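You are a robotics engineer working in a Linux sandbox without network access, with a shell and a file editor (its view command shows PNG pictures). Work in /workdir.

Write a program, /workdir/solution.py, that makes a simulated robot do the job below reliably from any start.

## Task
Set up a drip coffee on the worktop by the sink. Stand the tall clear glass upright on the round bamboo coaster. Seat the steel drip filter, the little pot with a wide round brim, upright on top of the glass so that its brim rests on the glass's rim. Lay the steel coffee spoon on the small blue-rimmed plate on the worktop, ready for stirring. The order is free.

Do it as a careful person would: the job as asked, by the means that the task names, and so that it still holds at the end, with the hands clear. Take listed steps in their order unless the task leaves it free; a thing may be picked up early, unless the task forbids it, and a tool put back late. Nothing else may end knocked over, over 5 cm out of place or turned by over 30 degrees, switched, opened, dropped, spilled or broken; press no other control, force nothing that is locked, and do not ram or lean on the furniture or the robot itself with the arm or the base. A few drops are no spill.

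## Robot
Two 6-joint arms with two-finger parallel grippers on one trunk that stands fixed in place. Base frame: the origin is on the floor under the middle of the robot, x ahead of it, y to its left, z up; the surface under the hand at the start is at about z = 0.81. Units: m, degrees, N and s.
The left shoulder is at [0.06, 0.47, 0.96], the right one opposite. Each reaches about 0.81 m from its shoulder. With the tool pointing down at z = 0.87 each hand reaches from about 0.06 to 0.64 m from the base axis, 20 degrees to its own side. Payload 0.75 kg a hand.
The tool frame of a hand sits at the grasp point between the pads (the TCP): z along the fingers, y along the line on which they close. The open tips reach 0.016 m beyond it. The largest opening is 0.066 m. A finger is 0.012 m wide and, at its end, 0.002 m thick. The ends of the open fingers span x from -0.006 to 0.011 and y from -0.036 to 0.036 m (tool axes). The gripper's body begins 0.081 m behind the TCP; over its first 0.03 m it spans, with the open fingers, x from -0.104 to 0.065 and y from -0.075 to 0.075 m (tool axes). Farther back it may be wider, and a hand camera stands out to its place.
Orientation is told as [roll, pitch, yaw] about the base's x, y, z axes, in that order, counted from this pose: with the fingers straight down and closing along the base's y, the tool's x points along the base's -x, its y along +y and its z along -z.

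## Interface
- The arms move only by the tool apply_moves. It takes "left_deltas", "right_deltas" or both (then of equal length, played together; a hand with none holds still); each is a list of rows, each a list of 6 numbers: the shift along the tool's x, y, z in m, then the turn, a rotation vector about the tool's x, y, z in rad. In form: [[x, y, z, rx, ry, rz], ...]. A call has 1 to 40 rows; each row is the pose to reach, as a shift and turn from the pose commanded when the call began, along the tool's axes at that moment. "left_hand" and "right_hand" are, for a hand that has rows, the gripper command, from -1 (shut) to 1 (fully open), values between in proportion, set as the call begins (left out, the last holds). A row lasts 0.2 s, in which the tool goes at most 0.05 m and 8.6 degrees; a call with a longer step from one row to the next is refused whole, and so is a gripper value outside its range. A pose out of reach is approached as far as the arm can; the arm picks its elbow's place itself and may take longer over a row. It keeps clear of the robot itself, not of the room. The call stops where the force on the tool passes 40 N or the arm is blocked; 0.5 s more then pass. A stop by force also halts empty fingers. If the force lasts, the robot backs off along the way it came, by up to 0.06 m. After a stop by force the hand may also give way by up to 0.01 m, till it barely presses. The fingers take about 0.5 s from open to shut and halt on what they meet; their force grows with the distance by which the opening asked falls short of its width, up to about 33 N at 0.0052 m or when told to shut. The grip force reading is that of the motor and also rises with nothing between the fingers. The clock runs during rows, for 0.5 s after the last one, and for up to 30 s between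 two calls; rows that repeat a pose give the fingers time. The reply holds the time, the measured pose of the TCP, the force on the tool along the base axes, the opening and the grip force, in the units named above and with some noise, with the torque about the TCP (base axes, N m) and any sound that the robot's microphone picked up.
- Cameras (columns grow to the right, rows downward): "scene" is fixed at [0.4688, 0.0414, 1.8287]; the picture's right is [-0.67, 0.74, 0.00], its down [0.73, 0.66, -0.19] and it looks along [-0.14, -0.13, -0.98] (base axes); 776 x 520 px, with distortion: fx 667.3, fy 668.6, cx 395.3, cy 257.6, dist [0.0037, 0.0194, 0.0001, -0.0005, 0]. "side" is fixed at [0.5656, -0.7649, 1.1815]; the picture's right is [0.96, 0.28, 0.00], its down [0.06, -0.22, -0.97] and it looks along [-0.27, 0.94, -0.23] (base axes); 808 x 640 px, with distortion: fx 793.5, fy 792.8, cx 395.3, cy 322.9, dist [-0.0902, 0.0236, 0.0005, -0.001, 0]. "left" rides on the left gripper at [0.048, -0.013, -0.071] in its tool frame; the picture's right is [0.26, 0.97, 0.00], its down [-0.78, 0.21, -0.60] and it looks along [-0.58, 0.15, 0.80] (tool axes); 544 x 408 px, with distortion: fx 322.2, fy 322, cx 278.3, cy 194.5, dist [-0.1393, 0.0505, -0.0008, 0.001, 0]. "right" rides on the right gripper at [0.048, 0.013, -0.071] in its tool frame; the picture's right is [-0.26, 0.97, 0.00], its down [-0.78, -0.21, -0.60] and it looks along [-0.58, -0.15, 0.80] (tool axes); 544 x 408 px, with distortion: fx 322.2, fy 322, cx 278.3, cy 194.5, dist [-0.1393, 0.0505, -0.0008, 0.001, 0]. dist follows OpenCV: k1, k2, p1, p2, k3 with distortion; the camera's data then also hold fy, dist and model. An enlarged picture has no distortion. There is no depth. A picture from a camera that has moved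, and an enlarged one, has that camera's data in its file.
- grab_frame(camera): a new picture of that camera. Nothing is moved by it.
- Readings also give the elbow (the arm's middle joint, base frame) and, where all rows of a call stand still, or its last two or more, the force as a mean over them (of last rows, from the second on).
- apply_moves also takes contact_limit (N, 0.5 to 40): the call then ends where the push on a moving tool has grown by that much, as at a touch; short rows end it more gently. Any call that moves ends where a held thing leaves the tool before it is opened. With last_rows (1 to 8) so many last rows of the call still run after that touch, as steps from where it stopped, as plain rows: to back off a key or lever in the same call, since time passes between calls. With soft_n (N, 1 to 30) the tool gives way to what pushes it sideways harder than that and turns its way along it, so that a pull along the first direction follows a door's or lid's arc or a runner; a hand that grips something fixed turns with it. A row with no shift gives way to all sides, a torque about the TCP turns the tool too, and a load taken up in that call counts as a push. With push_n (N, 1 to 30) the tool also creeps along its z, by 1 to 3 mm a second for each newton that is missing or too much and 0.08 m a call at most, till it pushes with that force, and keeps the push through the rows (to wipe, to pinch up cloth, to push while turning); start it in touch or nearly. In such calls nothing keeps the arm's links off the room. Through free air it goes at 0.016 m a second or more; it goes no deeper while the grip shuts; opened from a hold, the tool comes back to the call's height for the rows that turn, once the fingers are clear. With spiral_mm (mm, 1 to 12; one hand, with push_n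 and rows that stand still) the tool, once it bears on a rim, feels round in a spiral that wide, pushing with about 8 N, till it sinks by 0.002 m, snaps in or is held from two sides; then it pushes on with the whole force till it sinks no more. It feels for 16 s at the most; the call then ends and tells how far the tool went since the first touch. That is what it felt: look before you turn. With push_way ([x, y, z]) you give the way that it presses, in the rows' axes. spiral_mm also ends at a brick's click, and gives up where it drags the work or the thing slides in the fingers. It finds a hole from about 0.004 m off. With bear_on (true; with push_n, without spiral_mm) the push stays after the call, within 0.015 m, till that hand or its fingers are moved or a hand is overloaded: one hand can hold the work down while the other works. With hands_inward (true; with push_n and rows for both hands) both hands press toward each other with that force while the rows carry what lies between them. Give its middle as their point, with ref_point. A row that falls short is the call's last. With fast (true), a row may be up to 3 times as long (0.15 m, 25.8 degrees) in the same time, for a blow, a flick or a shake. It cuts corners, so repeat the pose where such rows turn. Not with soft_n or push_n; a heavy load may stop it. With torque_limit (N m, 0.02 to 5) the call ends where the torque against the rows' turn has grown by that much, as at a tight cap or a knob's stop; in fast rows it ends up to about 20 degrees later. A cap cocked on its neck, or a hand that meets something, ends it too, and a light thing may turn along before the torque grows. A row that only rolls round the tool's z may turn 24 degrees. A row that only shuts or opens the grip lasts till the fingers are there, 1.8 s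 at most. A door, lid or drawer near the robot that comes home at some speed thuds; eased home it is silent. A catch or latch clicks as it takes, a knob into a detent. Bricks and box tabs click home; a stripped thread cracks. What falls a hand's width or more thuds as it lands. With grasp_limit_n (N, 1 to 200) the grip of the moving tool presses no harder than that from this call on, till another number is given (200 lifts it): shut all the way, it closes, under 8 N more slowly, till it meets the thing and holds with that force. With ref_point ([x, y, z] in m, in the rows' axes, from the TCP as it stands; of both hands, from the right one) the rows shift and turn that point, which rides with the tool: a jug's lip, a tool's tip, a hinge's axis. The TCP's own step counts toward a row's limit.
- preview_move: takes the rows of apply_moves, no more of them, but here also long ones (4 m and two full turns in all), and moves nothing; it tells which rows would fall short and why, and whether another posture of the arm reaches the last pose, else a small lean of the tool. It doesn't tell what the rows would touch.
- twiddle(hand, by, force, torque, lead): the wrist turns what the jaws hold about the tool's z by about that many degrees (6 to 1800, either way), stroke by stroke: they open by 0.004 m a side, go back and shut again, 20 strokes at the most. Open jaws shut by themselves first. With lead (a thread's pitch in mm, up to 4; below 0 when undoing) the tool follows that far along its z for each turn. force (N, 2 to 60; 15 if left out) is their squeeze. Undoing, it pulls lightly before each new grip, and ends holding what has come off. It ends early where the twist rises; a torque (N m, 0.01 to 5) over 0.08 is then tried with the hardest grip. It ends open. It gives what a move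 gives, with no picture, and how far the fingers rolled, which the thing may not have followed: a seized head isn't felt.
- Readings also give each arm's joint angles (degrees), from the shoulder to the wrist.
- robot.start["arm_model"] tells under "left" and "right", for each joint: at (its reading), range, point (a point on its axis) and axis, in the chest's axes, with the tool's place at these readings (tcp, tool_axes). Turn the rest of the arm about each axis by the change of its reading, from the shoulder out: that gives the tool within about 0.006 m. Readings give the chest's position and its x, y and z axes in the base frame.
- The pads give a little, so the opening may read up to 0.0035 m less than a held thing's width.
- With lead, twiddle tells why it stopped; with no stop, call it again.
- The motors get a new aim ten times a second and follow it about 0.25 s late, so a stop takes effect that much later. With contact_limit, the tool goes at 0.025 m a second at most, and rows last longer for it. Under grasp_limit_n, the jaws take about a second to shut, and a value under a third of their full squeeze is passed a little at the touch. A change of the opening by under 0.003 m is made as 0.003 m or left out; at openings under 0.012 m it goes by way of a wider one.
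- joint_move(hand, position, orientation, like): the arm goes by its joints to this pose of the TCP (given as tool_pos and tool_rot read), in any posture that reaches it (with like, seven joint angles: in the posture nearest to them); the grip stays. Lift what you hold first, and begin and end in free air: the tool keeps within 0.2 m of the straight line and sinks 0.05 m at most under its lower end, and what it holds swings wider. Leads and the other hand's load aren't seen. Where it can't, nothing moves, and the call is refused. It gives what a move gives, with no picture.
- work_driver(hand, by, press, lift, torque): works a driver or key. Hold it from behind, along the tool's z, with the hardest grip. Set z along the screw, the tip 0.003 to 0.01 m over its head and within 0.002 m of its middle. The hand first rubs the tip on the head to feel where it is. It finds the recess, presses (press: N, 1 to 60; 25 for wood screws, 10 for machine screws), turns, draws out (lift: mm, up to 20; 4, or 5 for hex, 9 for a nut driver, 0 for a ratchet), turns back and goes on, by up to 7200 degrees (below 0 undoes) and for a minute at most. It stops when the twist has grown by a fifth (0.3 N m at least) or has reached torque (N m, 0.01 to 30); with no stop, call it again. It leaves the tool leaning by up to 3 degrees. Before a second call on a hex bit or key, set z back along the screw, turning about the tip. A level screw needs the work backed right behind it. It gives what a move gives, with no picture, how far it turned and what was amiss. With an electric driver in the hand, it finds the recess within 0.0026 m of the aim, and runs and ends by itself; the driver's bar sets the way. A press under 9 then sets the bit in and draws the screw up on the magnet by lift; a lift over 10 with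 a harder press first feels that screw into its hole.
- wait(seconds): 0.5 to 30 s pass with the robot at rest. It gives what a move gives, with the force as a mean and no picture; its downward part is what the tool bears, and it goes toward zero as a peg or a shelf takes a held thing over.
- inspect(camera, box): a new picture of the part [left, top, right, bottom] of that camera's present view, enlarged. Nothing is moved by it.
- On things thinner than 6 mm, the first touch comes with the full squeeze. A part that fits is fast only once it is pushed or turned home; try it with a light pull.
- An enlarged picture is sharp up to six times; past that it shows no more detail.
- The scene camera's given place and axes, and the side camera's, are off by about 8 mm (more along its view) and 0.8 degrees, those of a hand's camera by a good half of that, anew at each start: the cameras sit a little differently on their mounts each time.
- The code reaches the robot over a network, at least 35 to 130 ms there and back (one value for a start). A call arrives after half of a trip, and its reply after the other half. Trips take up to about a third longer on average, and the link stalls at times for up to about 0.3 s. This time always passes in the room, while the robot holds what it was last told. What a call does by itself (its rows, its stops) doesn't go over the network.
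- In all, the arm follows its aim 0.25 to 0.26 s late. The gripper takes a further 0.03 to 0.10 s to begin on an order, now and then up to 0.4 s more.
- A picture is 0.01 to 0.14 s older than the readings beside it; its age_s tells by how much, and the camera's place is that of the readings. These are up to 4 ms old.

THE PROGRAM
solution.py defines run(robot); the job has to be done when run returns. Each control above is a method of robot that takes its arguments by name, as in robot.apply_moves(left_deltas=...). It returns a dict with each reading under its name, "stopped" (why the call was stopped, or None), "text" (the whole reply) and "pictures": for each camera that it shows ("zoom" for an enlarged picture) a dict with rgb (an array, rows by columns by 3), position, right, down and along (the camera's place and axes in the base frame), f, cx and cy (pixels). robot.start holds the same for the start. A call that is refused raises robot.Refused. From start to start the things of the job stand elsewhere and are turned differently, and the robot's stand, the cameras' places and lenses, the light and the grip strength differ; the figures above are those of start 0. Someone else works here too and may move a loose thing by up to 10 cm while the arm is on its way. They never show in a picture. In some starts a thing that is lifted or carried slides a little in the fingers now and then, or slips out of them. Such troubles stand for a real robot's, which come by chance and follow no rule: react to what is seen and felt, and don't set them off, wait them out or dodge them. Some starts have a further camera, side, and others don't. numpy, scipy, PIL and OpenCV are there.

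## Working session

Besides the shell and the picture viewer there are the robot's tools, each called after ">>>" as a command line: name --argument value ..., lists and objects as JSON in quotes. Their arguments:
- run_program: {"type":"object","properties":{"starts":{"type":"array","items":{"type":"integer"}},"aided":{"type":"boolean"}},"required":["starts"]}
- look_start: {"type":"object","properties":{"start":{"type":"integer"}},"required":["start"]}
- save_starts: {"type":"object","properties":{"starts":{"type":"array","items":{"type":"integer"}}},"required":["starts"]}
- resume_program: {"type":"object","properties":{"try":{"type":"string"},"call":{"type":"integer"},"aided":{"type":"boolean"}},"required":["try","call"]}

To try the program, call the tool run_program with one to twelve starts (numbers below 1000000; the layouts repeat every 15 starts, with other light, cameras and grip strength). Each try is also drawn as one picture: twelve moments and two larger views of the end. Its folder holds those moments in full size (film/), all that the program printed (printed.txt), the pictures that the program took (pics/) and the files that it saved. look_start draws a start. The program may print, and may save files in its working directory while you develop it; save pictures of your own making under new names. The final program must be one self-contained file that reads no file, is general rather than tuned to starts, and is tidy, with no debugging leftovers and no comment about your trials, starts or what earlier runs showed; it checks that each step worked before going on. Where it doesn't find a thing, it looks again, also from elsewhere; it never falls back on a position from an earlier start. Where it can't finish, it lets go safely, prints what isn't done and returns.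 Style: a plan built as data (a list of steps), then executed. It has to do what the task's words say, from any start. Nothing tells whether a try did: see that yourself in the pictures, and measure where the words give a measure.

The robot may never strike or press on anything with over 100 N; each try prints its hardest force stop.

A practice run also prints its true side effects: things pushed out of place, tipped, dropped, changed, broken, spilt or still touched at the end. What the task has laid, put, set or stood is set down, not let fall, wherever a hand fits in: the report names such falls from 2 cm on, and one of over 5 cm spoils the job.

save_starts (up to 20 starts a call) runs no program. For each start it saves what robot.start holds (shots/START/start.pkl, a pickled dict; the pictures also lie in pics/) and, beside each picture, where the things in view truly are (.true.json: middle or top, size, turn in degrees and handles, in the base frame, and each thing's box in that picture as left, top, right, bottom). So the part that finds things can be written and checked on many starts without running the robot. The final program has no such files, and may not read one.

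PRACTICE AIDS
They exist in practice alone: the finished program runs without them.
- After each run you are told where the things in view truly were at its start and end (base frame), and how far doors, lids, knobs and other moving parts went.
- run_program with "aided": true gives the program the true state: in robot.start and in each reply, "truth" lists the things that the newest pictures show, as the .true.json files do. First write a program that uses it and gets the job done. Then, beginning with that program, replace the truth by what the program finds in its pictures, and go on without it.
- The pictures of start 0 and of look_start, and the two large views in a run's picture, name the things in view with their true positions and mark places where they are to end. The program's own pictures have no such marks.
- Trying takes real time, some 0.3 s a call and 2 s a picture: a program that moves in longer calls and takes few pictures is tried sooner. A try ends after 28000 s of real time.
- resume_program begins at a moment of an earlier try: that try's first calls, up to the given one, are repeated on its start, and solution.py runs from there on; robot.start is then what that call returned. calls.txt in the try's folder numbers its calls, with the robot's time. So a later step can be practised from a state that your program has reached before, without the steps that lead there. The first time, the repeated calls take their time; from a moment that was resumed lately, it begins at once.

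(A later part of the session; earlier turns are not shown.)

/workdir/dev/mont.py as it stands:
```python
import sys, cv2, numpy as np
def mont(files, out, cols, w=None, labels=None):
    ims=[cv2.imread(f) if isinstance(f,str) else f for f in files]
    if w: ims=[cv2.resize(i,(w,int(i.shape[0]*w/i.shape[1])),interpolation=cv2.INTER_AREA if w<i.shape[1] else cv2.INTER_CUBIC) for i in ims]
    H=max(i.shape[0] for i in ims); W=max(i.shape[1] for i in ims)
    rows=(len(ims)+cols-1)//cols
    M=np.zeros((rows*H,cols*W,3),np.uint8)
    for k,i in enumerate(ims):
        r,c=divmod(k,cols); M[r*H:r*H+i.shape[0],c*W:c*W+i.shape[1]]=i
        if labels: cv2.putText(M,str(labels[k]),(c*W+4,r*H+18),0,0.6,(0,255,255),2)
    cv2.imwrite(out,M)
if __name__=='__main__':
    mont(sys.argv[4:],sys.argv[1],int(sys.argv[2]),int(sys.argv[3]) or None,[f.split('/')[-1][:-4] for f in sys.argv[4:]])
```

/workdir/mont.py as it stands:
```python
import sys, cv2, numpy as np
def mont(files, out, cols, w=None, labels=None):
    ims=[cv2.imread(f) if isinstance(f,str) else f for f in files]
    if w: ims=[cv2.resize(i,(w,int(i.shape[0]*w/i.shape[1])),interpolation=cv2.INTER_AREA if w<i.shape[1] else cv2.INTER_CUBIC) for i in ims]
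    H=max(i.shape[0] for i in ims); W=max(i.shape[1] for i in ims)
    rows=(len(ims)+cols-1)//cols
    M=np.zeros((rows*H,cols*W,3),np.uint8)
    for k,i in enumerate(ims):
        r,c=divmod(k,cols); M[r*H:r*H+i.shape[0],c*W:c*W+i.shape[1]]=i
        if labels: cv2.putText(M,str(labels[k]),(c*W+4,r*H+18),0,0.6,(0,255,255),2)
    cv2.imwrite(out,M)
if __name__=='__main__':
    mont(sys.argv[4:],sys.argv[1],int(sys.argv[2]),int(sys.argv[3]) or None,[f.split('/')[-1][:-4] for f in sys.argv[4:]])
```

>>> run_program --starts '[1,13]' --aided true

```text
start 1: the program ran to its end; ended at 273 s after 145 calls; force stops 0; side effects: none; picture: runs/009_start1/film.png
truly, at the start (base frame, m): tall glass middle [0.59, -0.158, 0.868], turned -54.0 degrees; bamboo coaster middle [0.31, -0.094, 0.813], turned -38.0 degrees; drip coffee filter middle [0.337, 0.073, 0.843], turned -130.0 degrees; coffee spoon middle [0.478, 0.217, 0.815], turned -2.0 degrees; small plate middle [0.531, 0.08, 0.821], turned 48.0 degrees; muddy lime middle [0.42, -0.151, 0.829], turned -90.0 degrees; sink tap spout middle [0.692, -0.862, 1.154], turned to 0.0 degrees (shut 0.0, open 60.0); muddy lime middle [0.37, -0.211, 0.828], turned -90.0 degrees; bag of lemons middle [0.744, -0.598, 1.236], turned -90.0 degrees
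truly, at the end (base frame, m): tall glass middle [0.309, -0.094, 0.874], turned -124.0 degrees; bamboo coaster middle [0.31, -0.094, 0.813], turned -38.0 degrees; drip coffee filter middle [0.313, -0.097, 0.96], turned -121.0 degrees; coffee spoon middle [0.518, 0.088, 0.83], turned -26.0 degrees; small plate middle [0.531, 0.08, 0.821], turned 48.0 degrees; dish brush middle [0.4, 0.5, 0.83], turned -90.0 degrees; muddy lime middle [0.37, -0.211, 0.828], turned -90.0 degrees
truly, parts that move: sink tap spout turns from 0 (shut) to 60 (open) degrees: 0 at the start, 0 to 0 on the way, 0 at the end; top window-side drawer slides from 0 (shut) to 360 (open) mm: -0 at the start, -0 to -0 on the way, -0 at the end; soap pump slides from 0 (shut) to 14 (open) mm: -0 at the start, -0 to -0 on the way, -0 at the end; tomato ketchup bottle flip lid turns from 0 (shut) to 150 (open) degrees: -0 at the start, -0 to -0 on the way, -0 at the end
]
[119 235.8s] at grasp    filter  [330.3  80.1 842.4] lean [0.1 0. ] v=0.0009 | -true [-4.7 -5.9 -0.6] tilt 0
[120 237.6s] shut        filter  [331.6  80.6 843.9] lean [-0.  -0.1] v=0.0054 | -true [-3.4 -9.4 -0.1] tilt 2
[122 239.0s] held        filter  [329.2  81.2 858.4] lean [-0.4 -1.8] v=[ 0.6561  0.0054  0.0007  0.4284 -1.8896  0.    ] | -true [-4.8 -5.8 -0.6] tilt 2 | sh [-9.1  0.1  7.2] tw [ 3.2  1.  -2.6]
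[123 239.0s] confirm     glass   [307.8 -97.5 873.5] lean [0. 0.] v=0.4489 | -true [-1.2 -2.5 -0.5] tilt 0 | sh [ -4.4 -11.    3.2] tw [-1.8 -0.6  1.6]
[123 239.0s] route       filter  [318.   51.8 870.9] lean [0. 0.] v=[0.018 0.018 0.018 0.018 0.018 0.028 0.069 0.12  0.139 0.139 0.139] | -true [-16.  -35.2  11.9] tilt 2
[125 245.6s] held        filter  [308.5 -96.8 982.4] lean [-0.3 -0.6] v=[ 0.6391  0.0054 -0.      0.0712 -0.1799 -0.    ] | -true [-3.5 -5.8  0.4] tilt 1 | sh [-9.2 -0.6  7.1] tw [ 3.3  0.8 -2.5]
[126 245.6s] confirm     glass   [307.4 -97.2 873.5] lean [0. 0.] v=0.4346 | -true [-1.6 -2.2 -0.5] tilt 0 | sh [ -4.4 -11.    3.2] tw [-1.8 -0.6  1.6]
[130 250.1s] believed    filter  [306.9 -98.9 971.3] lean [0.4 0.1] v=0 | -true [-4.1 -6.9  1.3] tilt 0
[130 250.1s] watch held  filter  [307.9 -95.3 970.2] lean [0.2 0. ] v=0.4895 | -true [-3.1 -3.3  0.2] tilt 0
[133 252.4s] believed    filter  [305.  -99.3 968. ] lean [ 0.1 -0.1] v=0 | -true [-4.  -6.3  1. ] tilt 0
[133 252.4s] watch held  filter  [306.6 -96.3 966.5] lean [-0.2  0. ] v=0.4881 | -true [-2.4 -3.3 -0.5] tilt 0
[134 252.4s] held        filter  [304.9 -99.1 967.3] lean [ 0.1 -0.1] v=[ 0.6365  0.0054  0.     -0.0361  0.0057 -0.    ] | -true [-4.1 -6.1  0.3] tilt 0 | sh [-9.3 -0.3  6.4] tw [ 3.3  0.9 -2.6]
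[135 255.0s] down        filter  [306.7 -99.1 960.8] lean [-0.4 -0. ] v=0.001 | -true [-4.3 -6.1 -0.2] tilt 1
[136 256.3s] down        filter  [308.5 -97.1 960.9] lean [-0.7 -0.8] v=0.004 | -true [-3.5 -6.1 -0.1] tilt 1
[137 256.3s] seated      filter  [310.8 -94.8 960.4] lean [-0.9 -0.8] v=0.4831 | -true [-2.2 -3.8 -0.6] tilt 1
[140 260.6s] after       filter  [ 310.4 -100.6  960.1] lean [-0.1 -0. ] v=0.7057 | -true [-2.6 -3.6  0.1] tilt 0 | sh [ -4.4 -11.    3.2] tw [-1.8 -0.6  1.6]
[144 271.9s] still       filter  [ 310.5 -102.5  959.5] lean [0. 0.] v=0.6996 | -true [-2.5 -5.5 -0.5] tilt 0
[145 271.9s] still       spoon   [516.2  79.6 835. ] lean [0. 0.] v=0.4775 | -true [-1.8 -8.4  5. ] tilt 6
glass on the coaster: done
spoon on the plate: done
filter on the glass: done

start 13: the program ran to its end; ended at 232 s after 140 calls; force stops 0; side effects: none; picture: runs/009_start13/film.png
truly, at the start (base frame, m): tall glass middle [0.578, -0.036, 0.868], turned -42.0 degrees; bamboo coaster middle [0.35, 0.061, 0.813], turned 118.0 degrees; drip coffee filter middle [0.3, 0.202, 0.843], turned 30.0 degrees; coffee spoon middle [0.41, 0.318, 0.815], turned 168.0 degrees; small plate middle [0.556, 0.18, 0.821], turned -97.0 degrees; dish brush middle [0.4, 0.5, 0.83], turned -90.0 degrees; bag of lemons middle [0.744, -0.598, 1.236], turned -90.0 degrees; sink tap spout middle [0.692, -0.862, 1.154], turned to 0.0 degrees (shut 0.0, open 60.0); opened fish sauce bottle cap middle [0.72, 0.31, 1.004], turned -90.0 degrees; soap pump middle [0.756, -0.51, 0.965], slid to -0.0 (shut 0.0, open 0.014); muddy lime middle [0.42, -0.044, 0.829], turned -90.0 degrees; small plate middle [0.46, -0.68, 0.639], turned -90.0 degrees; rice bowl middle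 [0.44, -0.522, 0.656], turned -90.0 degrees; bag of chayote middle [0.745, -0.42, 1.234], turned -90.0 degrees; rice bowl middle [0.765, -0.632, 0.842], turned -90.0 degrees
truly, at the end (base frame, m): tall glass middle [0.349, 0.059, 0.874], turned -27.0 degrees; bamboo coaster middle [0.35, 0.061, 0.813], turned 118.0 degrees; drip coffee filter middle [0.348, 0.059, 0.96], turned 17.0 degrees; coffee spoon middle [0.553, 0.18, 0.835], turned 149.0 degrees; small plate middle [0.556, 0.18, 0.821], turned -97.0 degrees; dish brush middle [0.4, 0.5, 0.83], turned -90.0 degrees; wiping cloth middle [0.49, 0.801, 0.816], its own corners [[0.371, 0.836, 0.813], [0.372, 0.832, 0.82], [0.589, 0.868, 0.819], [0.588, 0.872, 0.813]], 53% lying open; tomato ketchup bottle flip lid middle [0.73, 0.535, 1.01], turned to -0.0 degrees (shut 0.0, open 150.0)
truly, parts that move: sink tap spout turns from 0 (shut) to 60 (open) degrees: 0 at the start, 0 to 0 on the way, 0 at the end; soap pump slides from 0 (shut) to 14 (open) mm: -0 at the start, -0 to -0 on the way, -0 at the end; tomato ketchup bottle flip lid turns from 0 (shut) to 150 (open) degrees: -0 at the start, -0 to -0 on the way, -0 at the end; top window-side drawer slides from 0 (shut) to 360 (open) mm: -0 at the start, -0 to -0 on the way, -0 at the end
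 -1.8] tw [ 2.4 -1.  -0.9]
[115 196.9s] at grasp    filter  [294.4 200.7 843.3] lean [-0.1 -0.1] v=0.0003 | -true [-5.6 -1.3  0.3] tilt 0
[116 198.7s] shut        filter  [294.6 200.9 842.8] lean [-0.2 -0.1] v=0.0052 | -true [-6.4  2.9 -0.2] tilt 0
[118 200.1s] held        filter  [292.8 198.9 856.5] lean [1.6 5.7] v=[ 0.6769  0.0046 -0.0028 -5.1778 -1.9494 -0.    ] | -true [-6.2 -1.1 -0.5] tilt 6 | sh [-4.2  0.3 -1.2] tw [ 2.3 -0.8 -1.1]
[119 200.1s] confirm     glass   [341.5  57.1 873.5] lean [0. 0.] v=0.4243 | -true [-7.5 -1.9 -0.5] tilt 0 | sh [-0.5  0.5  1.1] tw [ 1.   0.4 -0.3]
[119 200.1s] route       filter  [317.6 187.3 905.3] lean [0. 0.] v=[0.018 0.018 0.018 0.021 0.038 0.062 0.096 0.139 0.139 0.139 0.139] | -true [ 18.6 -12.7  48.3] tilt 6
[121 206.2s] held        filter  [346.4  62.3 982.2] lean [-0.4 -0.5] v=[ 0.7053  0.0046 -0.     -0.1349  0.0583 -0.    ] | -true [-4.6  0.3 -0.8] tilt 0 | sh [-0.7  1.6 -1.2] tw [ 2.5 -1.7  0.7]
[122 206.2s] confirm     glass   [340.7  57.4 873.5] lean [0. 0.] v=0.3911 | -true [-8.3 -1.6 -0.5] tilt 0 | sh [-0.5  0.5  1.1] tw [ 1.   0.4 -0.3]
[124 208.1s] believed    filter  [343.7  59.1 970.6] lean [-0.3  0.3] v=0 | -true [-4.3  0.1 -0.4] tilt 0
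[124 208.1s] watch held  filter  [341.5  55.1 970.3] lean [0.2 0.5] v=0.4968 | -true [-6.5 -3.9 -0.7] tilt 0
[128 211.2s] believed    filter  [343.5  60.1 966.6] lean [-0.  0.] v=0 | -true [-4.5  0.1 -0.4] tilt 0
[128 211.2s] watch held  filter  [341.3  55.9 966.9] lean [0.5 0.2] v=0.4879 | -true [-6.7 -4.1 -0.1] tilt 0
[129 211.2s] held        filter  [343.4  59.8 965.2] lean [0.  0.2] v=[ 0.7067  0.0046 -0.0003 -0.0222  0.0379  0.    ] | -true [-4.6 -0.2 -1.8] tilt 0 | sh [-1.   1.4 -2.3] tw [ 2.3 -1.7  0.4]
[130 213.4s] down        filter  [342.9  59.4 960.7] lean [0.  0.2] v=0.001 | -true [-4.1 -0.6 -1.3] tilt 0
[131 214.5s] down        filter  [343.7  59.2 958.3] lean [-0.1  0.2] v=0.004 | -true [-4.3  0.2 -1.7] tilt 0
[132 214.5s] seated      filter  [341.6  56.6 959.1] lean [0.2 0.6] v=0.4802 | -true [-6.4 -2.4 -0.9] tilt 0
[135 218.6s] after       filter  [341.4  55.2 960.4] lean [0.3 0.1] v=0.7063 | -true [-6.6 -3.8  0.4] tilt 0 | sh [-0.5  0.5  1.1] tw [ 1.   0.4 -0.3]
[139 231.0s] still       filter  [343.   58.4 959.5] lean [0. 0.] v=0.7295 | -true [-5.  -0.6 -0.5] tilt 0
[140 231.0s] still       spoon   [547.4 182.5 835. ] lean [0. 0.] v=0.6622 | -true [-5.6  2.5 -0. ] tilt 1
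glass on the coaster: done
spoon on the plate: done
filter on the glass: done
```

```bash
cd /workdir/runs; grep -v "^\[.*\(search\|found\)" 009_start1/printed.txt | head -62 | cut -c1-200; echo; grep -v "^\[.*\(search\|found\|route\|confirm\)" 009_start13/printed.txt | head -50 | cut -c1-190
```

```text
[ 11   8.5s] grasp right glass   [ 586.5 -160.1  867.5] lean [0. 0.] v=[60.    70.    25.376  0.034  0.069  0.221] | -true [-3.5 -2.1 -0.5] tilt 0
   >> MOVED glass call 14 apply_moves [0.59, -0.158, 0.868] -> [0.601, -0.093, 0.868] tilt 0 last seen at call 13
   >> MOVED glass call 15 grab_frame [0.601, -0.093, 0.868] -> [0.602, -0.084, 0.868] tilt 0 last seen at call 14
[ 15  31.4s] pick sees   glass   [ 587.5 -160.4  867.5] lean [0. 0.] v=0.0826 | -true [-14.5 -76.4  -0.5] tilt 0 | sh [-4.4 -3.6  5.8] tw [ 2.9 -0.8 -2.8]
Setback: the glass is not where it was seen
   >> MOVED glass call 16 apply_moves [0.602, -0.084, 0.868] -> [0.603, -0.078, 0.868] tilt 0 last seen at call 15
[ 23  43.8s] grasp right glass   [599.3 -80.9 867.5] lean [0. 0.] v=[ 50.    -20.     45.176   0.035   0.059   0.108] | -true [-3.7 -2.9 -0.5] tilt 0
[ 27  63.5s] pick sees   glass   [601.7 -80.5 867.5] lean [0. 0.] v=0.3105 | -true [-1.3 -2.5 -0.5] tilt 0 | sh [-3.8 -6.4  8.3] tw [ 3.3 -0.1 -2.8]
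[ 29  66.1s] pick sees   glass   [602.  -79.1 867.5] lean [0. 0.] v=0.2472 | -true [-1.  -1.1 -0.5] tilt 0 | sh [-4.1 -5.8  8.2] tw [ 3.4 -0.1 -2.7]
[ 30  69.6s] at grasp    glass   [601.3 -78.2 869. ] lean [-0.1 -0.3] v=0.0019 | -true [-1.7 -0.2  1. ] tilt 0
[ 31  71.4s] shut        glass   [603.2 -78.6 870.9] lean [-0.5 -0.3] v=0.0109 | -true [ 2.2 -2.6  1.9] tilt 3
[ 33  72.8s] held        glass   [599.8 -78.5 877.4] lean [1.1 0.2] v=[ 0.466   0.0062 -0.0006  0.3148 -0.1518 -0.    ] | -true [-6.2 -6.5  3.4] tilt 6 | sh [-5.  -5.7  9.2] tw [ 3.4 -0.  -2.6]
[ 34  72.8s] confirm     coaster [304.4 -99.4 813. ] lean [0. 0.] v=0.7782 | -true [-5.6 -5.4  0. ] tilt 0 | sh [-5.  -6.4 -0.9] tw [ 1.3 -0.9  1.6]
[ 34  72.8s] route       glass   [422.9 -59.3 885.5] lean [0. 0.] v=[0.018 0.018 0.018 0.018 0.018 0.018 0.024 0.024 0.024 0.024 0.024] | -true [-184.1   11.7    9.5] tilt 6
[ 37  84.2s] held        glass   [299.8 -89.7 882.2] lean [-0.9 -0.4] v=[ 0.4589  0.0061  0.004  -0.5054 -2.7151  0.    ] | -true [-4.2 -4.7  6.2] tilt 4 | sh [-13.7  -0.2  -4.5] tw [ 4.2  1.6 -0.7]
[ 38  84.2s] confirm     coaster [304.2 -99.6 813. ] lean [0. 0.] v=0.653 | -true [-5.8 -5.6  0. ] tilt 0 | sh [-5.  -6.4 -0.9] tw [ 1.3 -0.9  1.6]
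[ 40  87.3s] believed    glass   [ 306.1 -100.2  885.4] lean [ 0.4 -0.2] v=0 | -true [-4.9 -4.2  6.4] tilt 4
[ 40  87.3s] watch held  glass   [305.4 -99.7 884.7] lean [-0.2 -0.3] v=0.0709 | -true [-5.6 -3.7  5.7] tilt 4
[ 42  88.5s] believed    glass   [307.5 -99.7 882.5] lean [-0.   0.1] v=0 | -true [-4.5 -4.7  6.5] tilt 5
[ 42  88.5s] watch held  glass   [309.7 -93.9 879.5] lean [-0.2  1.6] v=0.2477 | -true [-2.3  1.1  3.5] tilt 5
[ 43  88.5s] held        glass   [ 310.2 -102.7  877.2] lean [-2.7  4.1] v=[ 0.4496  0.0061 -0.0051 -2.9876 -3.7309 -0.    ] | -true [-1.8 -7.7  1.2] tilt 5 | sh [-13.3  -0.1  -4.6] tw [ 4.2  1.5 -0.5
[ 44  91.7s] down        glass   [ 307.6 -102.4  873.8] lean [-0.4  0. ] v=0.001 | -true [-1.4 -7.4 -0.2] tilt 0
[ 45  91.7s] seated      glass   [ 303.5 -100.   874.7] lean [-0.4  0.3] v=0.3043 | -true [-5.5 -5.   0.7] tilt 0
[ 48  97.0s] after       glass   [ 304.  -100.1  874.7] lean [0.5 0.5] v=0.5196 | -true [-5.  -5.1  0.7] tilt 0 | sh [-5.  -6.4 -0.9] tw [ 1.3 -0.9  1.6]
[ 52 110.5s] still       glass   [306.6 -98.7 873.5] lean [0. 0.] v=0.4985 | -true [-2.4 -3.7 -0.5] tilt 0
[ 55 110.5s] grasp left  spoon   [473.8 211.6 815. ] lean [-0. -0.] v=[ -1.717 -30.     20.      0.      0.179   0.065] | -true [-4.2 -5.4 -0. ] tilt 0
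[ 59 125.6s] pick sees   spoon   [471.8 211.2 815. ] lean [0. 0.] v=0.7916 | -true [-6.2 -5.8 -0. ] tilt 0 | sh [ -5.2 -10.5   1.2] tw [-0.1 -1.2  0.4]
[ 61 127.8s] pick sees   spoon   [471.6 211.2 815. ] lean [0. 0.] v=0.7681 | -true [-6.4 -5.8 -0. ] tilt 0 | sh [ -4.9 -11.3   1.1] tw [-0.1 -1.2  0.3]
[ 63 130.9s] at grasp    spoon   [472.1 211.  814.4] lean [0. 0.] v=0.0008 | -true [-5.9 -6.  -0.6] tilt 0
[ 64 132.7s] shut        spoon   [473.1 210.5 815.1] lean [-0.1  0.2] v=0.0053 | -true [-5.9 -5.5  0.1] tilt 0
[ 66 134.1s] held        spoon   [473.3 211.9 826.5] lean [-0.8  0.1] v=[ 0.6468  0.0053 -0.0017 -0.     -1.2397 -0.0542] | -true [-2.7 -5.1 -2.5] tilt 1 | sh [ -5.  -11.3   1. ] tw [-0.  -1.1  0.1]
[ 67 134.1s] confirm     plate   [522.3  68.8 821.5] lean [0. 0.] v=0.6855 | -true [ -8.7 -11.2   0.5] tilt 0 | sh [-8.4  0.4  4.1] tw [ 3.3 -0.1 -2. ]
[ 67 134.1s] route       spoon   [500.7 172.9 856. ] lean [0. 0.] v=[0.018 0.018 0.018 0.018 0.023 0.041 0.041 0.041 0.041 0.041 0.041] | -true [ 23.7 -44.1  27. ] tilt 1
[ 69 138.8s] held        spoon   [528.8  76.  854.4] lean [ 0.4 -0.5] v=[ 0.6937  0.0053  0.      0.      0.4153 -0.0531] | -true [-0.2 -7.  -2.6] tilt 2 | sh [-5.  -9.8  0.8] tw [ 0.2 -1.2  0.8]
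[ 70 138.8s] confirm     plate   [522.2  68.7 821.5] lean [0. 0.] v=0.6266 | -true [ -8.8 -11.3   0.5] tilt 0 | sh [-8.4  0.4  4.1] tw [ 3.3 -0.1 -2. ]
[ 72 140.6s] believed    spoon   [528.8  74.3 846.3] lean [-0.1  0. ] v=0 | -true [-1.2 -6.7 -1.7] tilt 1
[ 72 140.6s] watch held  spoon   [524.   72.9 846.2] lean [ 1.2 -0. ] v=0.5026 | -true [-6.  -8.1 -1.8] tilt 1
[ 74 141.8s] believed    spoon   [528.2  70.3 843.4] lean [-0.1  0.2] v=0 | -true [-0.8 -6.7 -2.6] tilt 1
[ 74 141.8s] watch held  spoon   [524.2  69.8 842.6] lean [0.7 0.2] v=0.4355 | -true [-4.8 -7.2 -3.4] tilt 1
[ 75 141.8s] held        spoon   [528.7  70.5 842.3] lean [-0.7  0.7] v=[ 0.6857  0.0053 -0.0012  0.     -0.7243 -0.091 ] | -true [-0.3 -6.5 -3.7] tilt 1 | sh [-5.  -9.6  1. ] tw [ 0.1 -1.2  0.8]
[ 76 143.9s] down        spoon   [526.9  72.3 835.9] lean [ 0.1 -0. ] v=0.001 | -true [-0.1 -6.7 -3.1] tilt 2
[ 77 143.9s] seated      spoon   [524.9  71.8 835.3] lean [ 1.3 -0.5] v=0.4121 | -true [-2.1 -7.2 -3.7] tilt 2
[ 80 148.2s] after       spoon   [524.7  67.7 832.9] lean [1.5 0.1] v=0.2902 | -true [  6.7 -20.3   2.9] tilt 6 | sh [-8.4  0.4  4.1] tw [ 3.3 -0.1 -2. ]
[ 84 160.0s] still       spoon   [516.1  79.6 835. ] lean [-0. -0.] v=0.4687 | -true [-1.9 -8.4  5. ] tilt 6
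[ 85 160.0s] still       glass   [306.6 -98.7 873.5] lean [0. 0.] v=0.5053 | -true [-2.4 -3.7 -0.5] tilt 0
[ 86 160.0s] grasp right filter  [333.8  67.  843. ] lean [0. 0.] v=[70.    60.    30.136  0.03   0.078  0.191] | -true [-3.2 -6.   0. ] tilt 0
[ 90 177.4s] pick sees   filter  [332.6  66.7 843. ] lean [0. 0.] v=0.7414 | -true [-4.4 -6.3  0. ] tilt 0 | sh [-9.  -0.7  7.5] tw [ 3.1  1.1 -2.8]
[ 92 179.8s] pick sees   filter  [332.8  66.9 843. ] lean [0. 0.] v=0.7171 | -true [-4.2 -6.1  0. ] tilt 0 | sh [-8.9 -0.6  7.6] tw [ 3.1  1.  -3. ]
[ 93 183.0s] at grasp    filter  [333.2  68.5 843.2] lean [-0.1  0. ] v=0.0016 | -true [-3.8 -4.5  0.2] tilt 0
[ 94 184.8s] shut        filter  [333.   69.6 844. ] lean [-0.1 -0.3] v=0.0074 | -true [-3.  -7.4  0. ] tilt 1
[ 96 186.3s] held        filter  [331.9  71.1 855.5] lean [ 1.6 -7.6] v=[ 0.6905  0.0054 -0.0025  4.2908 -6.9999  0.    ] | -true [-4.1 -6.9  0.5] tilt 8 | sh [-8.8 -0.9  8. ] tw [ 3.1  0.9 -2.9]
[ 97 186.3s] confirm     glass   [303.3 -91.2 873.5] lean [0. 0.] v=0.4835 | -true [-5.7  3.8 -0.5] tilt 0 | sh [ -3.9 -11.2   3. ] tw [-1.5 -0.7  1.7]
Setback: the glass is not where it was seen
[ 98 186.3s] held        filter  [331.9  71.9 855.7] lean [ 1.5 -7.8] v=[ 0.699   0.0054 -0.      0.0352 -0.0129 -0.    ] | -true [-5.1 -6.1 -0.3] tilt 8 | sh [-8.8 -0.2  8.2] tw [ 3.3  0.9 -2.9]
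[100 191.8s] down        filter  [331.3  76.2 844.8] lean [-0.1 -0.4] v=0.001 | -true [-2.7 -7.8  1.8] tilt 1
[101 193.1s] down        filter  [332.3  78.5 845.1] lean [-0.2 -0.5] v=0.004 | -true [-2.7 -7.5  2.1] tilt 1
[107 210.1s] still       spoon   [516.1  79.6 835. ] lean [0. 0.] v=0.4747 | -true [-1.9 -8.4  5. ] tilt 6
[108 210.1s] still       glass   [306.6 -98.7 873.5] lean [0. 0.] v=0.5019 | -true [-2.4 -3.7 -0.5] tilt 0
[109 210.1s] grasp right filter  [332.   80.1 843. ] lean [0. 0.] v=[70.    60.    30.136  0.03   0.069  0.194] | -true [-3.  -5.9  0. ] tilt 0
[113 227.1s] pick sees   filter  [330.8  79.7 843. ] lean [0. 0.] v=0.7351 | -true [-4.2 -6.3  0. ] tilt 0 | sh [-9.1 -0.6  7.8] tw [ 3.2  1.2 -2.8]
[115 229.5s] pick sees   filter  [330.9  79.7 843. ] lean [0. 0.] v=0.7067 | -true [-4.1 -6.3  0. ] tilt 0 | sh [-9.1 -0.9  7.8] tw [ 3.1  1.2 -2.8]
[119 235.8s] at grasp    filter  [330.3  80.1 842.4] lean [0.1 0. ] v=0.0009 | -true [-4.7 -5.9 -0.6] tilt 0

[ 11   6.5s] grasp right glass   [573.2 -32.8 867.5] lean [0. 0.] v=[70.    50.    40.21   0.035  0.048  0.092] | -true [-4.8  3.2 -0.5] tilt 0
[ 15  30.0s] pick sees   glass   [574.6 -30.6 867.5] lean [0. 0.] v=0.3983 | -true [-3.4  5.4 -0.5] tilt 0 | sh [-2.9  1.8  1.3] tw [ 1.3  0.5 -0.4]
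[ 17  32.5s] pick sees   glass   [575.1 -30.7 867.5] lean [0. 0.] v=0.3519 | -true [-2.9  5.3 -0.5] tilt 0 | sh [-3.4  1.7  1.5] tw [ 1.3  0.5 -0.4]
[ 18  36.0s] at grasp    glass   [574.7 -31.2 868.9] lean [-0.1 -0.1] v=0.0016 | -true [-3.3  4.8  0.9] tilt 0
[ 19  37.8s] shut        glass   [575.6 -30.8 869.7] lean [-0.2 -0.2] v=0.0089 | -true [-0.4  4.2  0.7] tilt 2
[ 21  39.2s] held        glass   [573.7 -29.  881.3] lean [-0.7 -0.5] v=[ 0.3609  0.006   0.0045 -1.0971 -1.5851  0.    ] | -true [-4.3  2.   5.3] tilt 5 | sh [-4.   2.3  1.6] tw [ 1.4  0.5 
[ 24  46.6s] held        glass   [341.9  63.2 891.9] lean [ 4.7 -0.6] v=[ 0.4708  0.006  -0.0022  3.2094  2.7676 -0.    ] | -true [-8.1  0.2  2.9] tilt 4 | sh [-6.1 -0.3  2.4] tw [ 1.4  0.8 
[ 27  49.6s] believed    glass   [345.   61.3 887.2] lean [0.5 0.1] v=0 | -true [-8.   0.3  3.2] tilt 8
[ 27  49.6s] watch held  glass   [340.   64.1 887. ] lean [-0.9  0.3] v=0.178 | -true [-13.    3.1   3. ] tilt 8
[ 29  50.7s] believed    glass   [345.9  61.  881.3] lean [ 0.  -0.1] v=0 | -true [-8.1  0.   3.3] tilt 8
[ 29  50.7s] watch held  glass   [339.7  63.  880.8] lean [-0.8  0.5] v=0.1826 | -true [-14.3   2.    2.8] tilt 8
[ 30  50.7s] held        glass   [348.2  61.6 879.6] lean [0.1 1.9] v=[ 0.4811  0.006  -0.001  -1.2605  1.6696 -0.    ] | -true [-5.8  0.6  1.6] tilt 8 | sh [-6.4  0.2  1.8] tw [ 1.4  0.8 -0
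[ 31  54.0s] down        glass   [346.5  63.6 879.1] lean [-0.8 -0.4] v=0.001 | -true [-5.5  0.6  2.1] tilt 9
[ 32  55.3s] down        glass   [346.7  64.5 879.1] lean [-1.  -0.5] v=0.004 | -true [-5.3  0.5  1.1] tilt 10
[ 33  55.3s] seated      glass   [347.3  66.5 878.8] lean [-1.9 -0.4] v=0.1761 | -true [-4.7  2.5  0.8] tilt 10
[ 36  60.5s] after       glass   [343.4  70.9 872.1] lean [-0.6  1.5] v=0.4446 | -true [-9.6 -4.1 -1.9] tilt 0 | sh [-8.9  3.  -1.9] tw [2.8 0.8 0.5]
[ 40  75.1s] still       glass   [347.3  75.4 873.5] lean [0. 0.] v=0.5059 | -true [-5.7  0.4 -0.5] tilt 0
[ 43  75.1s] grasp left  glass   [347.3  75.4 873.5] lean [0. 0.] v=[-60.    -60.      4.5    -0.034   0.093   0.082] | -true [-5.7  0.4 -0.5] tilt 0
[ 47  91.8s] pick sees   glass   [348.1  74.7 873.5] lean [0. 0.] v=0.4724 | -true [-4.9 -0.3 -0.5] tilt 0 | sh [-1.1  1.3 -0.4] tw [ 2.5 -1.8  0.7]
[ 49  94.2s] pick sees   glass   [347.6  75.3 873.5] lean [0. 0.] v=0.447 | -true [-5.4  0.3 -0.5] tilt 0 | sh [-0.8  1.4 -0.5] tw [ 2.5 -1.8  0.4]
[ 50  97.4s] at grasp    glass   [346.9  75.7 874.4] lean [ 0.1 -0.2] v=0.0011 | -true [-6.1  0.7  0.4] tilt 0
[ 51  99.2s] shut        glass   [347.1  75.  873.7] lean [ 0.  -0.2] v=0.005 | -true [-4.9  0.  -0.3] tilt 1
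[ 53 100.6s] held        glass   [348.6  74.4 884.5] lean [-0.8 -0.7] v=[ 0.4387  0.005  -0.0007  1.3848 -0.0077 -0.    ] | -true [-5.4 -0.6 -1.5] tilt 1 | sh [-0.8  2.  -0.9] tw [ 2.5 -1.6 
[ 56 103.0s] held        glass   [345.4  61.7 889.8] lean [-0.3 -0.4] v=[ 0.4365  0.005   0.0001  0.1047  0.2193 -0.    ] | -true [-5.6 -0.3 -1.2] tilt 0 | sh [-1.1  1.6 -0.6] tw [ 2.6 -1.8 
[ 62 108.0s] believed    glass   [344.8  60.1 886.3] lean [0.  0.2] v=0 | -true [-5.2 -0.9 -0.7] tilt 0
[ 62 108.0s] watch held  glass   [342.3  58.8 886.2] lean [-0.4  0.2] v=0.297 | -true [-7.7 -2.2 -0.8] tilt 0
[ 64 109.1s] believed    glass   [344.6  59.9 880.9] lean [0.1 0.2] v=0 | -true [-5.4 -1.1 -1.1] tilt 0
[ 64 109.1s] watch held  glass   [342.3  58.9 881.1] lean [-0.3  0.1] v=0.2942 | -true [-7.7 -2.1 -0.9] tilt 0
[ 65 109.1s] held        glass   [345.1  60.6 879.8] lean [0.2 0.2] v=[ 0.4483  0.005  -0.0001  0.1487  0.0342  0.    ] | -true [-4.9 -0.4 -1.2] tilt 0 | sh [-0.5  2.3 -1.4] tw [ 2.5 -1.5  0
[ 66 111.4s] down        glass   [344.6  59.4 873.1] lean [ 0.4 -0.1] v=0.001 | -true [-4.4  0.4 -1.9] tilt 0
[ 67 111.4s] seated      glass   [341.7  57.8 874. ] lean [ 0.3 -0.1] v=0.2588 | -true [-7.3 -1.2 -1. ] tilt 0
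[ 70 115.7s] after       glass   [341.8  56.5 873.2] lean [ 0.  -0.1] v=0.448 | -true [-7.2 -2.5 -0.8] tilt 0 | sh [-0.3  0.3  1.1] tw [ 1.1  0.4 -0.3]
[ 74 127.8s] still       glass   [343.4  59.1 873.5] lean [0. 0.] v=0.4894 | -true [-5.6  0.1 -0.5] tilt 0
[ 77 127.8s] grasp left  spoon   [402.5 319.4 815. ] lean [-0. -0.] v=[168.925 150.     10.      0.      0.256   0.063] | -true [-7.5  1.4  0. ] tilt 0
[ 81 142.3s] pick sees   spoon   [402.3 318.9 815. ] lean [-0. -0.] v=0.8145 | -true [-7.7  0.9  0. ] tilt 0 | sh [-7.8  1.6  0.1] tw [ 2.6  0.3 -0.8]
[ 83 144.4s] pick sees   spoon   [402.4 318.9 815. ] lean [-0. -0.] v=0.7838 | -true [-7.6  0.9  0. ] tilt 0 | sh [-8.   0.9 -0.3] tw [ 2.4  0.3 -1.1]
[ 85 147.3s] at grasp    spoon   [404.1 319.1 815.8] lean [-0.5  0.1] v=0.0018 | -true [-5.9  1.1  0.8] tilt 0
[ 86 149.1s] shut        spoon   [405.2 319.1 815.4] lean [-0.4  0. ] v=0.005 | -true [-5.8  1.1  0.4] tilt 0
[ 88 150.5s] held        spoon   [405.4 319.  835.2] lean [ 0.9 -0.1] v=[ 0.6167  0.005   0.0001  0.     -1.4163  0.0425] | -true [-5.6  1.   0.2] tilt 0 | sh [-8.   0.5 -0.2] tw [ 2.3  0.4 
[ 91 155.8s] held        spoon   [550.6 183.7 855.5] lean [-0.3 -0.5] v=[ 0.5634  0.005  -0.     -0.     -0.1595 -0.1347] | -true [-3.4  0.7  0.5] tilt 1 | sh [-6.6  2.6 -1.2] tw [ 2.8 -0.2 
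[ 94 157.5s] believed    spoon   [550.5 183.3 846.3] lean [-0.2  0.1] v=0 | -true [-3.5  1.3  0.3] tilt 1
[ 94 157.5s] watch held  spoon   [547.1 186.5 846.8] lean [-1.3  1.1] v=0.5109 | -true [-6.9  4.5  0.8] tilt 1
[ 96 158.6s] believed    spoon   [550.4 181.  841.4] lean [0.1 0.1] v=0 | -true [-3.6  1.   0.4] tilt 1
[ 96 158.6s] watch held  spoon   [548.7 183.2 841.8] lean [-1.   1.3] v=0.5076 | -true [-5.3  3.2  0.8] tilt 1
[ 97 158.6s] held        spoon   [551.  180.8 840.8] lean [-0.1  0.2] v=[ 0.5267  0.005  -0.0006  0.      0.1965 -0.0675] | -true [-3.   0.8 -0.2] tilt 1 | sh [-6.6  2.6 -1.2] tw [ 2.8 -0.2 
[ 98 160.3s] down        spoon   [550.6 180.7 834.3] lean [-0.1 -0. ] v=0.001 | -true [-2.4  0.7 -0.7] tilt 1
[ 99 160.3s] seated      spoon   [551.5 182.1 835.7] lean [-0.1  0.5] v=0.4845 | -true [-1.5  2.1  0.7] tilt 1
[102 164.0s] after       spoon   [548.3 183.7 836. ] lean [-0.6  2.2] v=0.6401 | -true [-4.7  3.7  1. ] tilt 1 | sh [-4.5 -1.1  1.9] tw [ 1.3  0.6 -0.2]
[106 176.2s] still       spoon   [547.3 182.6 835. ] lean [0. 0.] v=0.6579 | -true [-5.7  2.6  0. ] tilt 1
[107 176.2s] still       glass   [343.4  59.1 873.5] lean [0. 0.] v=0.4909 | -true [-5.6  0.1 -0.5] tilt 0
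```

View /workdir/runs/009_start1/film.png

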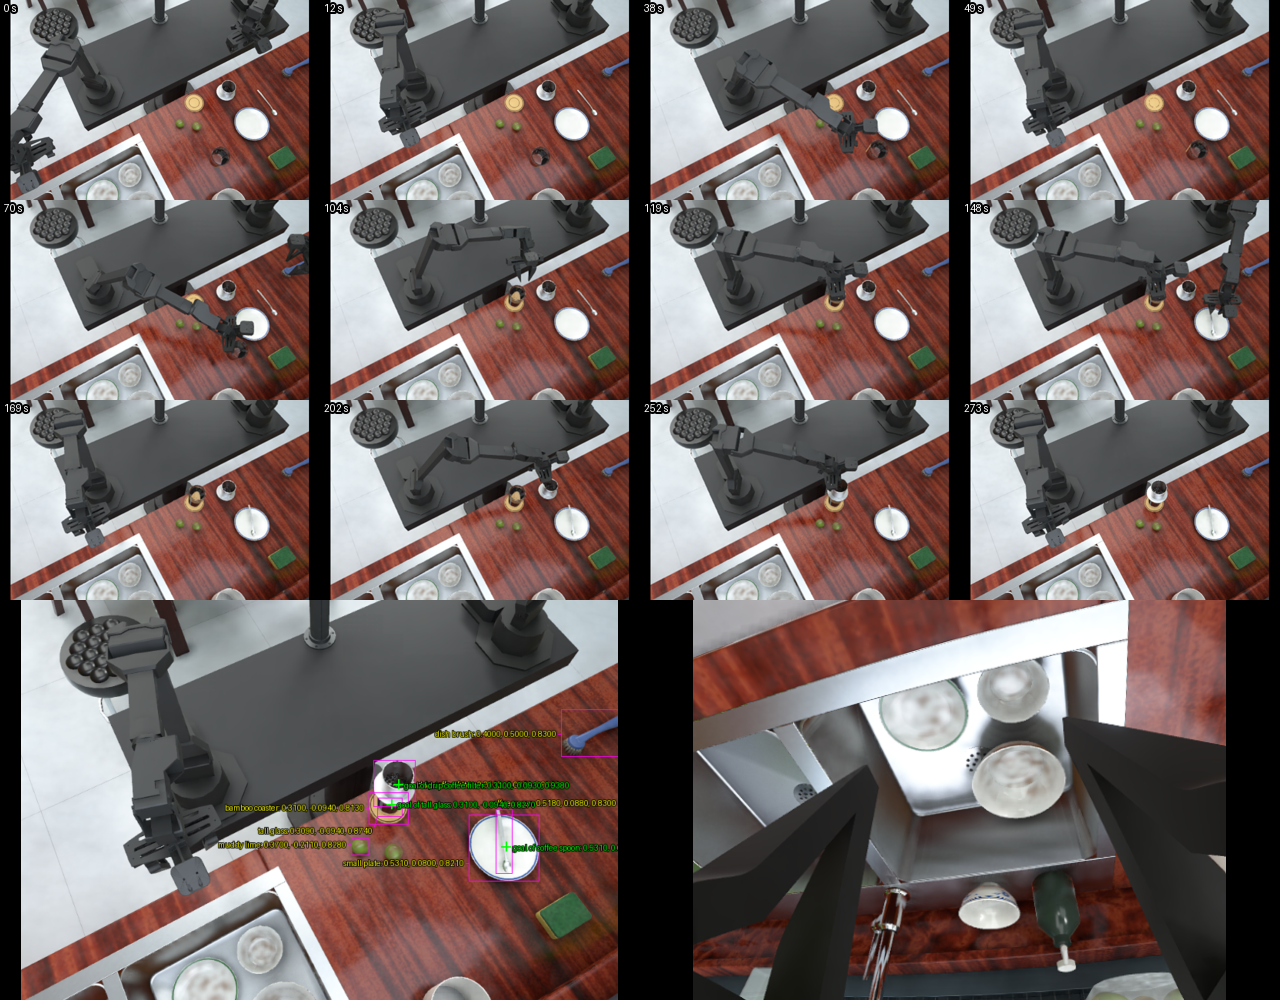

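```bash
cd /workdir/runs/009_start13/dbg; python3 /workdir/dev/mont.py /workdir/v/a.jpg 3 544 017*.jpg 021*.jpg 024*.jpg 027*.jpg 030*.jpg 036*.jpg 053*.jpg 062*.jpg 119*.jpg
```

```text
(no output)
```

View /workdir/v/a.jpg

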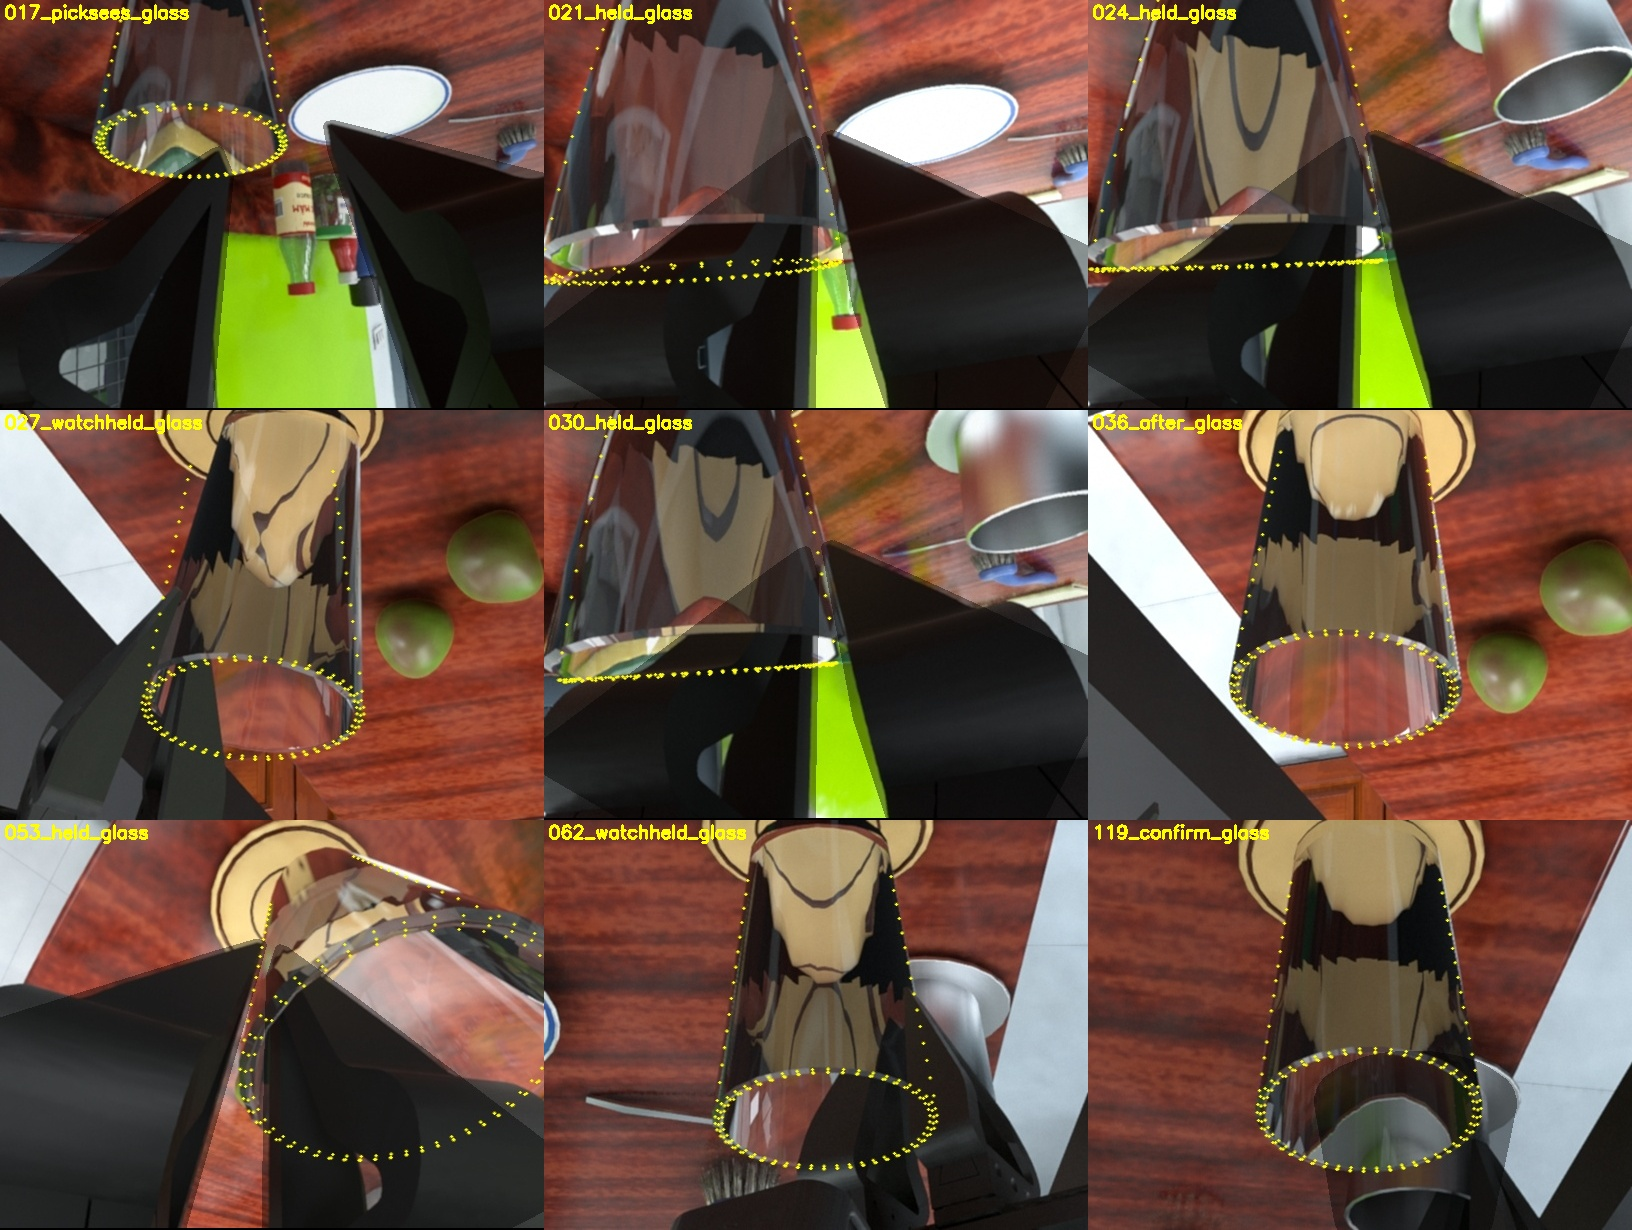

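```bash
cd /workdir/runs; python3 - <<'E'
import pickle,numpy as np,cv2,sys
log=pickle.load(open('009_start13/log.pkl','rb'))
for i in (21,30,118):
    print([t for t in log[i][2]['truth'] if t['name'] in('tall glass','drip coffee filter')])
print([t for t in log[91][2]['truth'] if 'spoon' in t['name']])
ims=[log[i][2]['pictures']['zoom']['rgb'][...,::-1] for i in (22,25)]
print([im.shape for im in ims])
log1=pickle.load(open('008_start0/log.pkl','rb'))
a=log1[41][2]['pictures']['zoom']['rgb'][...,::-1]; b=log1[31][2]['pictures']['zoom']['rgb'][...,::-1]
c=log[25][2]['pictures']['zoom']['rgb'][...,::-1]
sys.path.insert(0,'/workdir/dev'); from mont import mont
mont([a,b,c],'/workdir/v/c.jpg',3,600,['after','held','held13'])
E
```

```text
[{'name': 'tall glass', 'centre': [0.578, -0.031, 0.876], 'size': [0.074, 0.075, 0.115], 'yaw': -33.0, 'tilt': 5, 'foot_top_z': [0.815, 0.938]}, {'name': 'drip coffee filter', 'centre': [0.3, 0.202, 0.843], 'size': [0.092, 0.092, 0.066], 'yaw': 30.0, 'tilt': 0, 'foot_top_z': [0.81, 0.876]}]
[{'name': 'tall glass', 'centre': [0.354, 0.061, 0.878], 'size': [0.074, 0.075, 0.115], 'yaw': -54.0, 'tilt': 8, 'foot_top_z': [0.813, 0.942]}, {'name': 'drip coffee filter', 'centre': [0.3, 0.202, 0.843], 'size': [0.092, 0.092, 0.066], 'yaw': 30.0, 'tilt': 0, 'foot_top_z': [0.81, 0.876]}]
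[{'name': 'tall glass', 'centre': [0.349, 0.059, 0.874], 'size': [0.074, 0.075, 0.115], 'yaw': -27.0, 'tilt': 0, 'foot_top_z': [0.816, 0.931]}, {'name': 'drip coffee filter', 'centre': [0.299, 0.2, 0.857], 'size': [0.092, 0.092, 0.066], 'yaw': 26.0, 'tilt': 6, 'foot_top_z': [0.817, 0.896]}]
[{'name': 'coffee spoon', 'centre': [0.554, 0.183, 0.855], 'size': [0.15, 0.022, 0.01], 'yaw': 150.0, 'tilt': 1, 'foot_top_z': [0.848, 0.862]}]
[(410, 544, 3), (410, 544, 3)]
```

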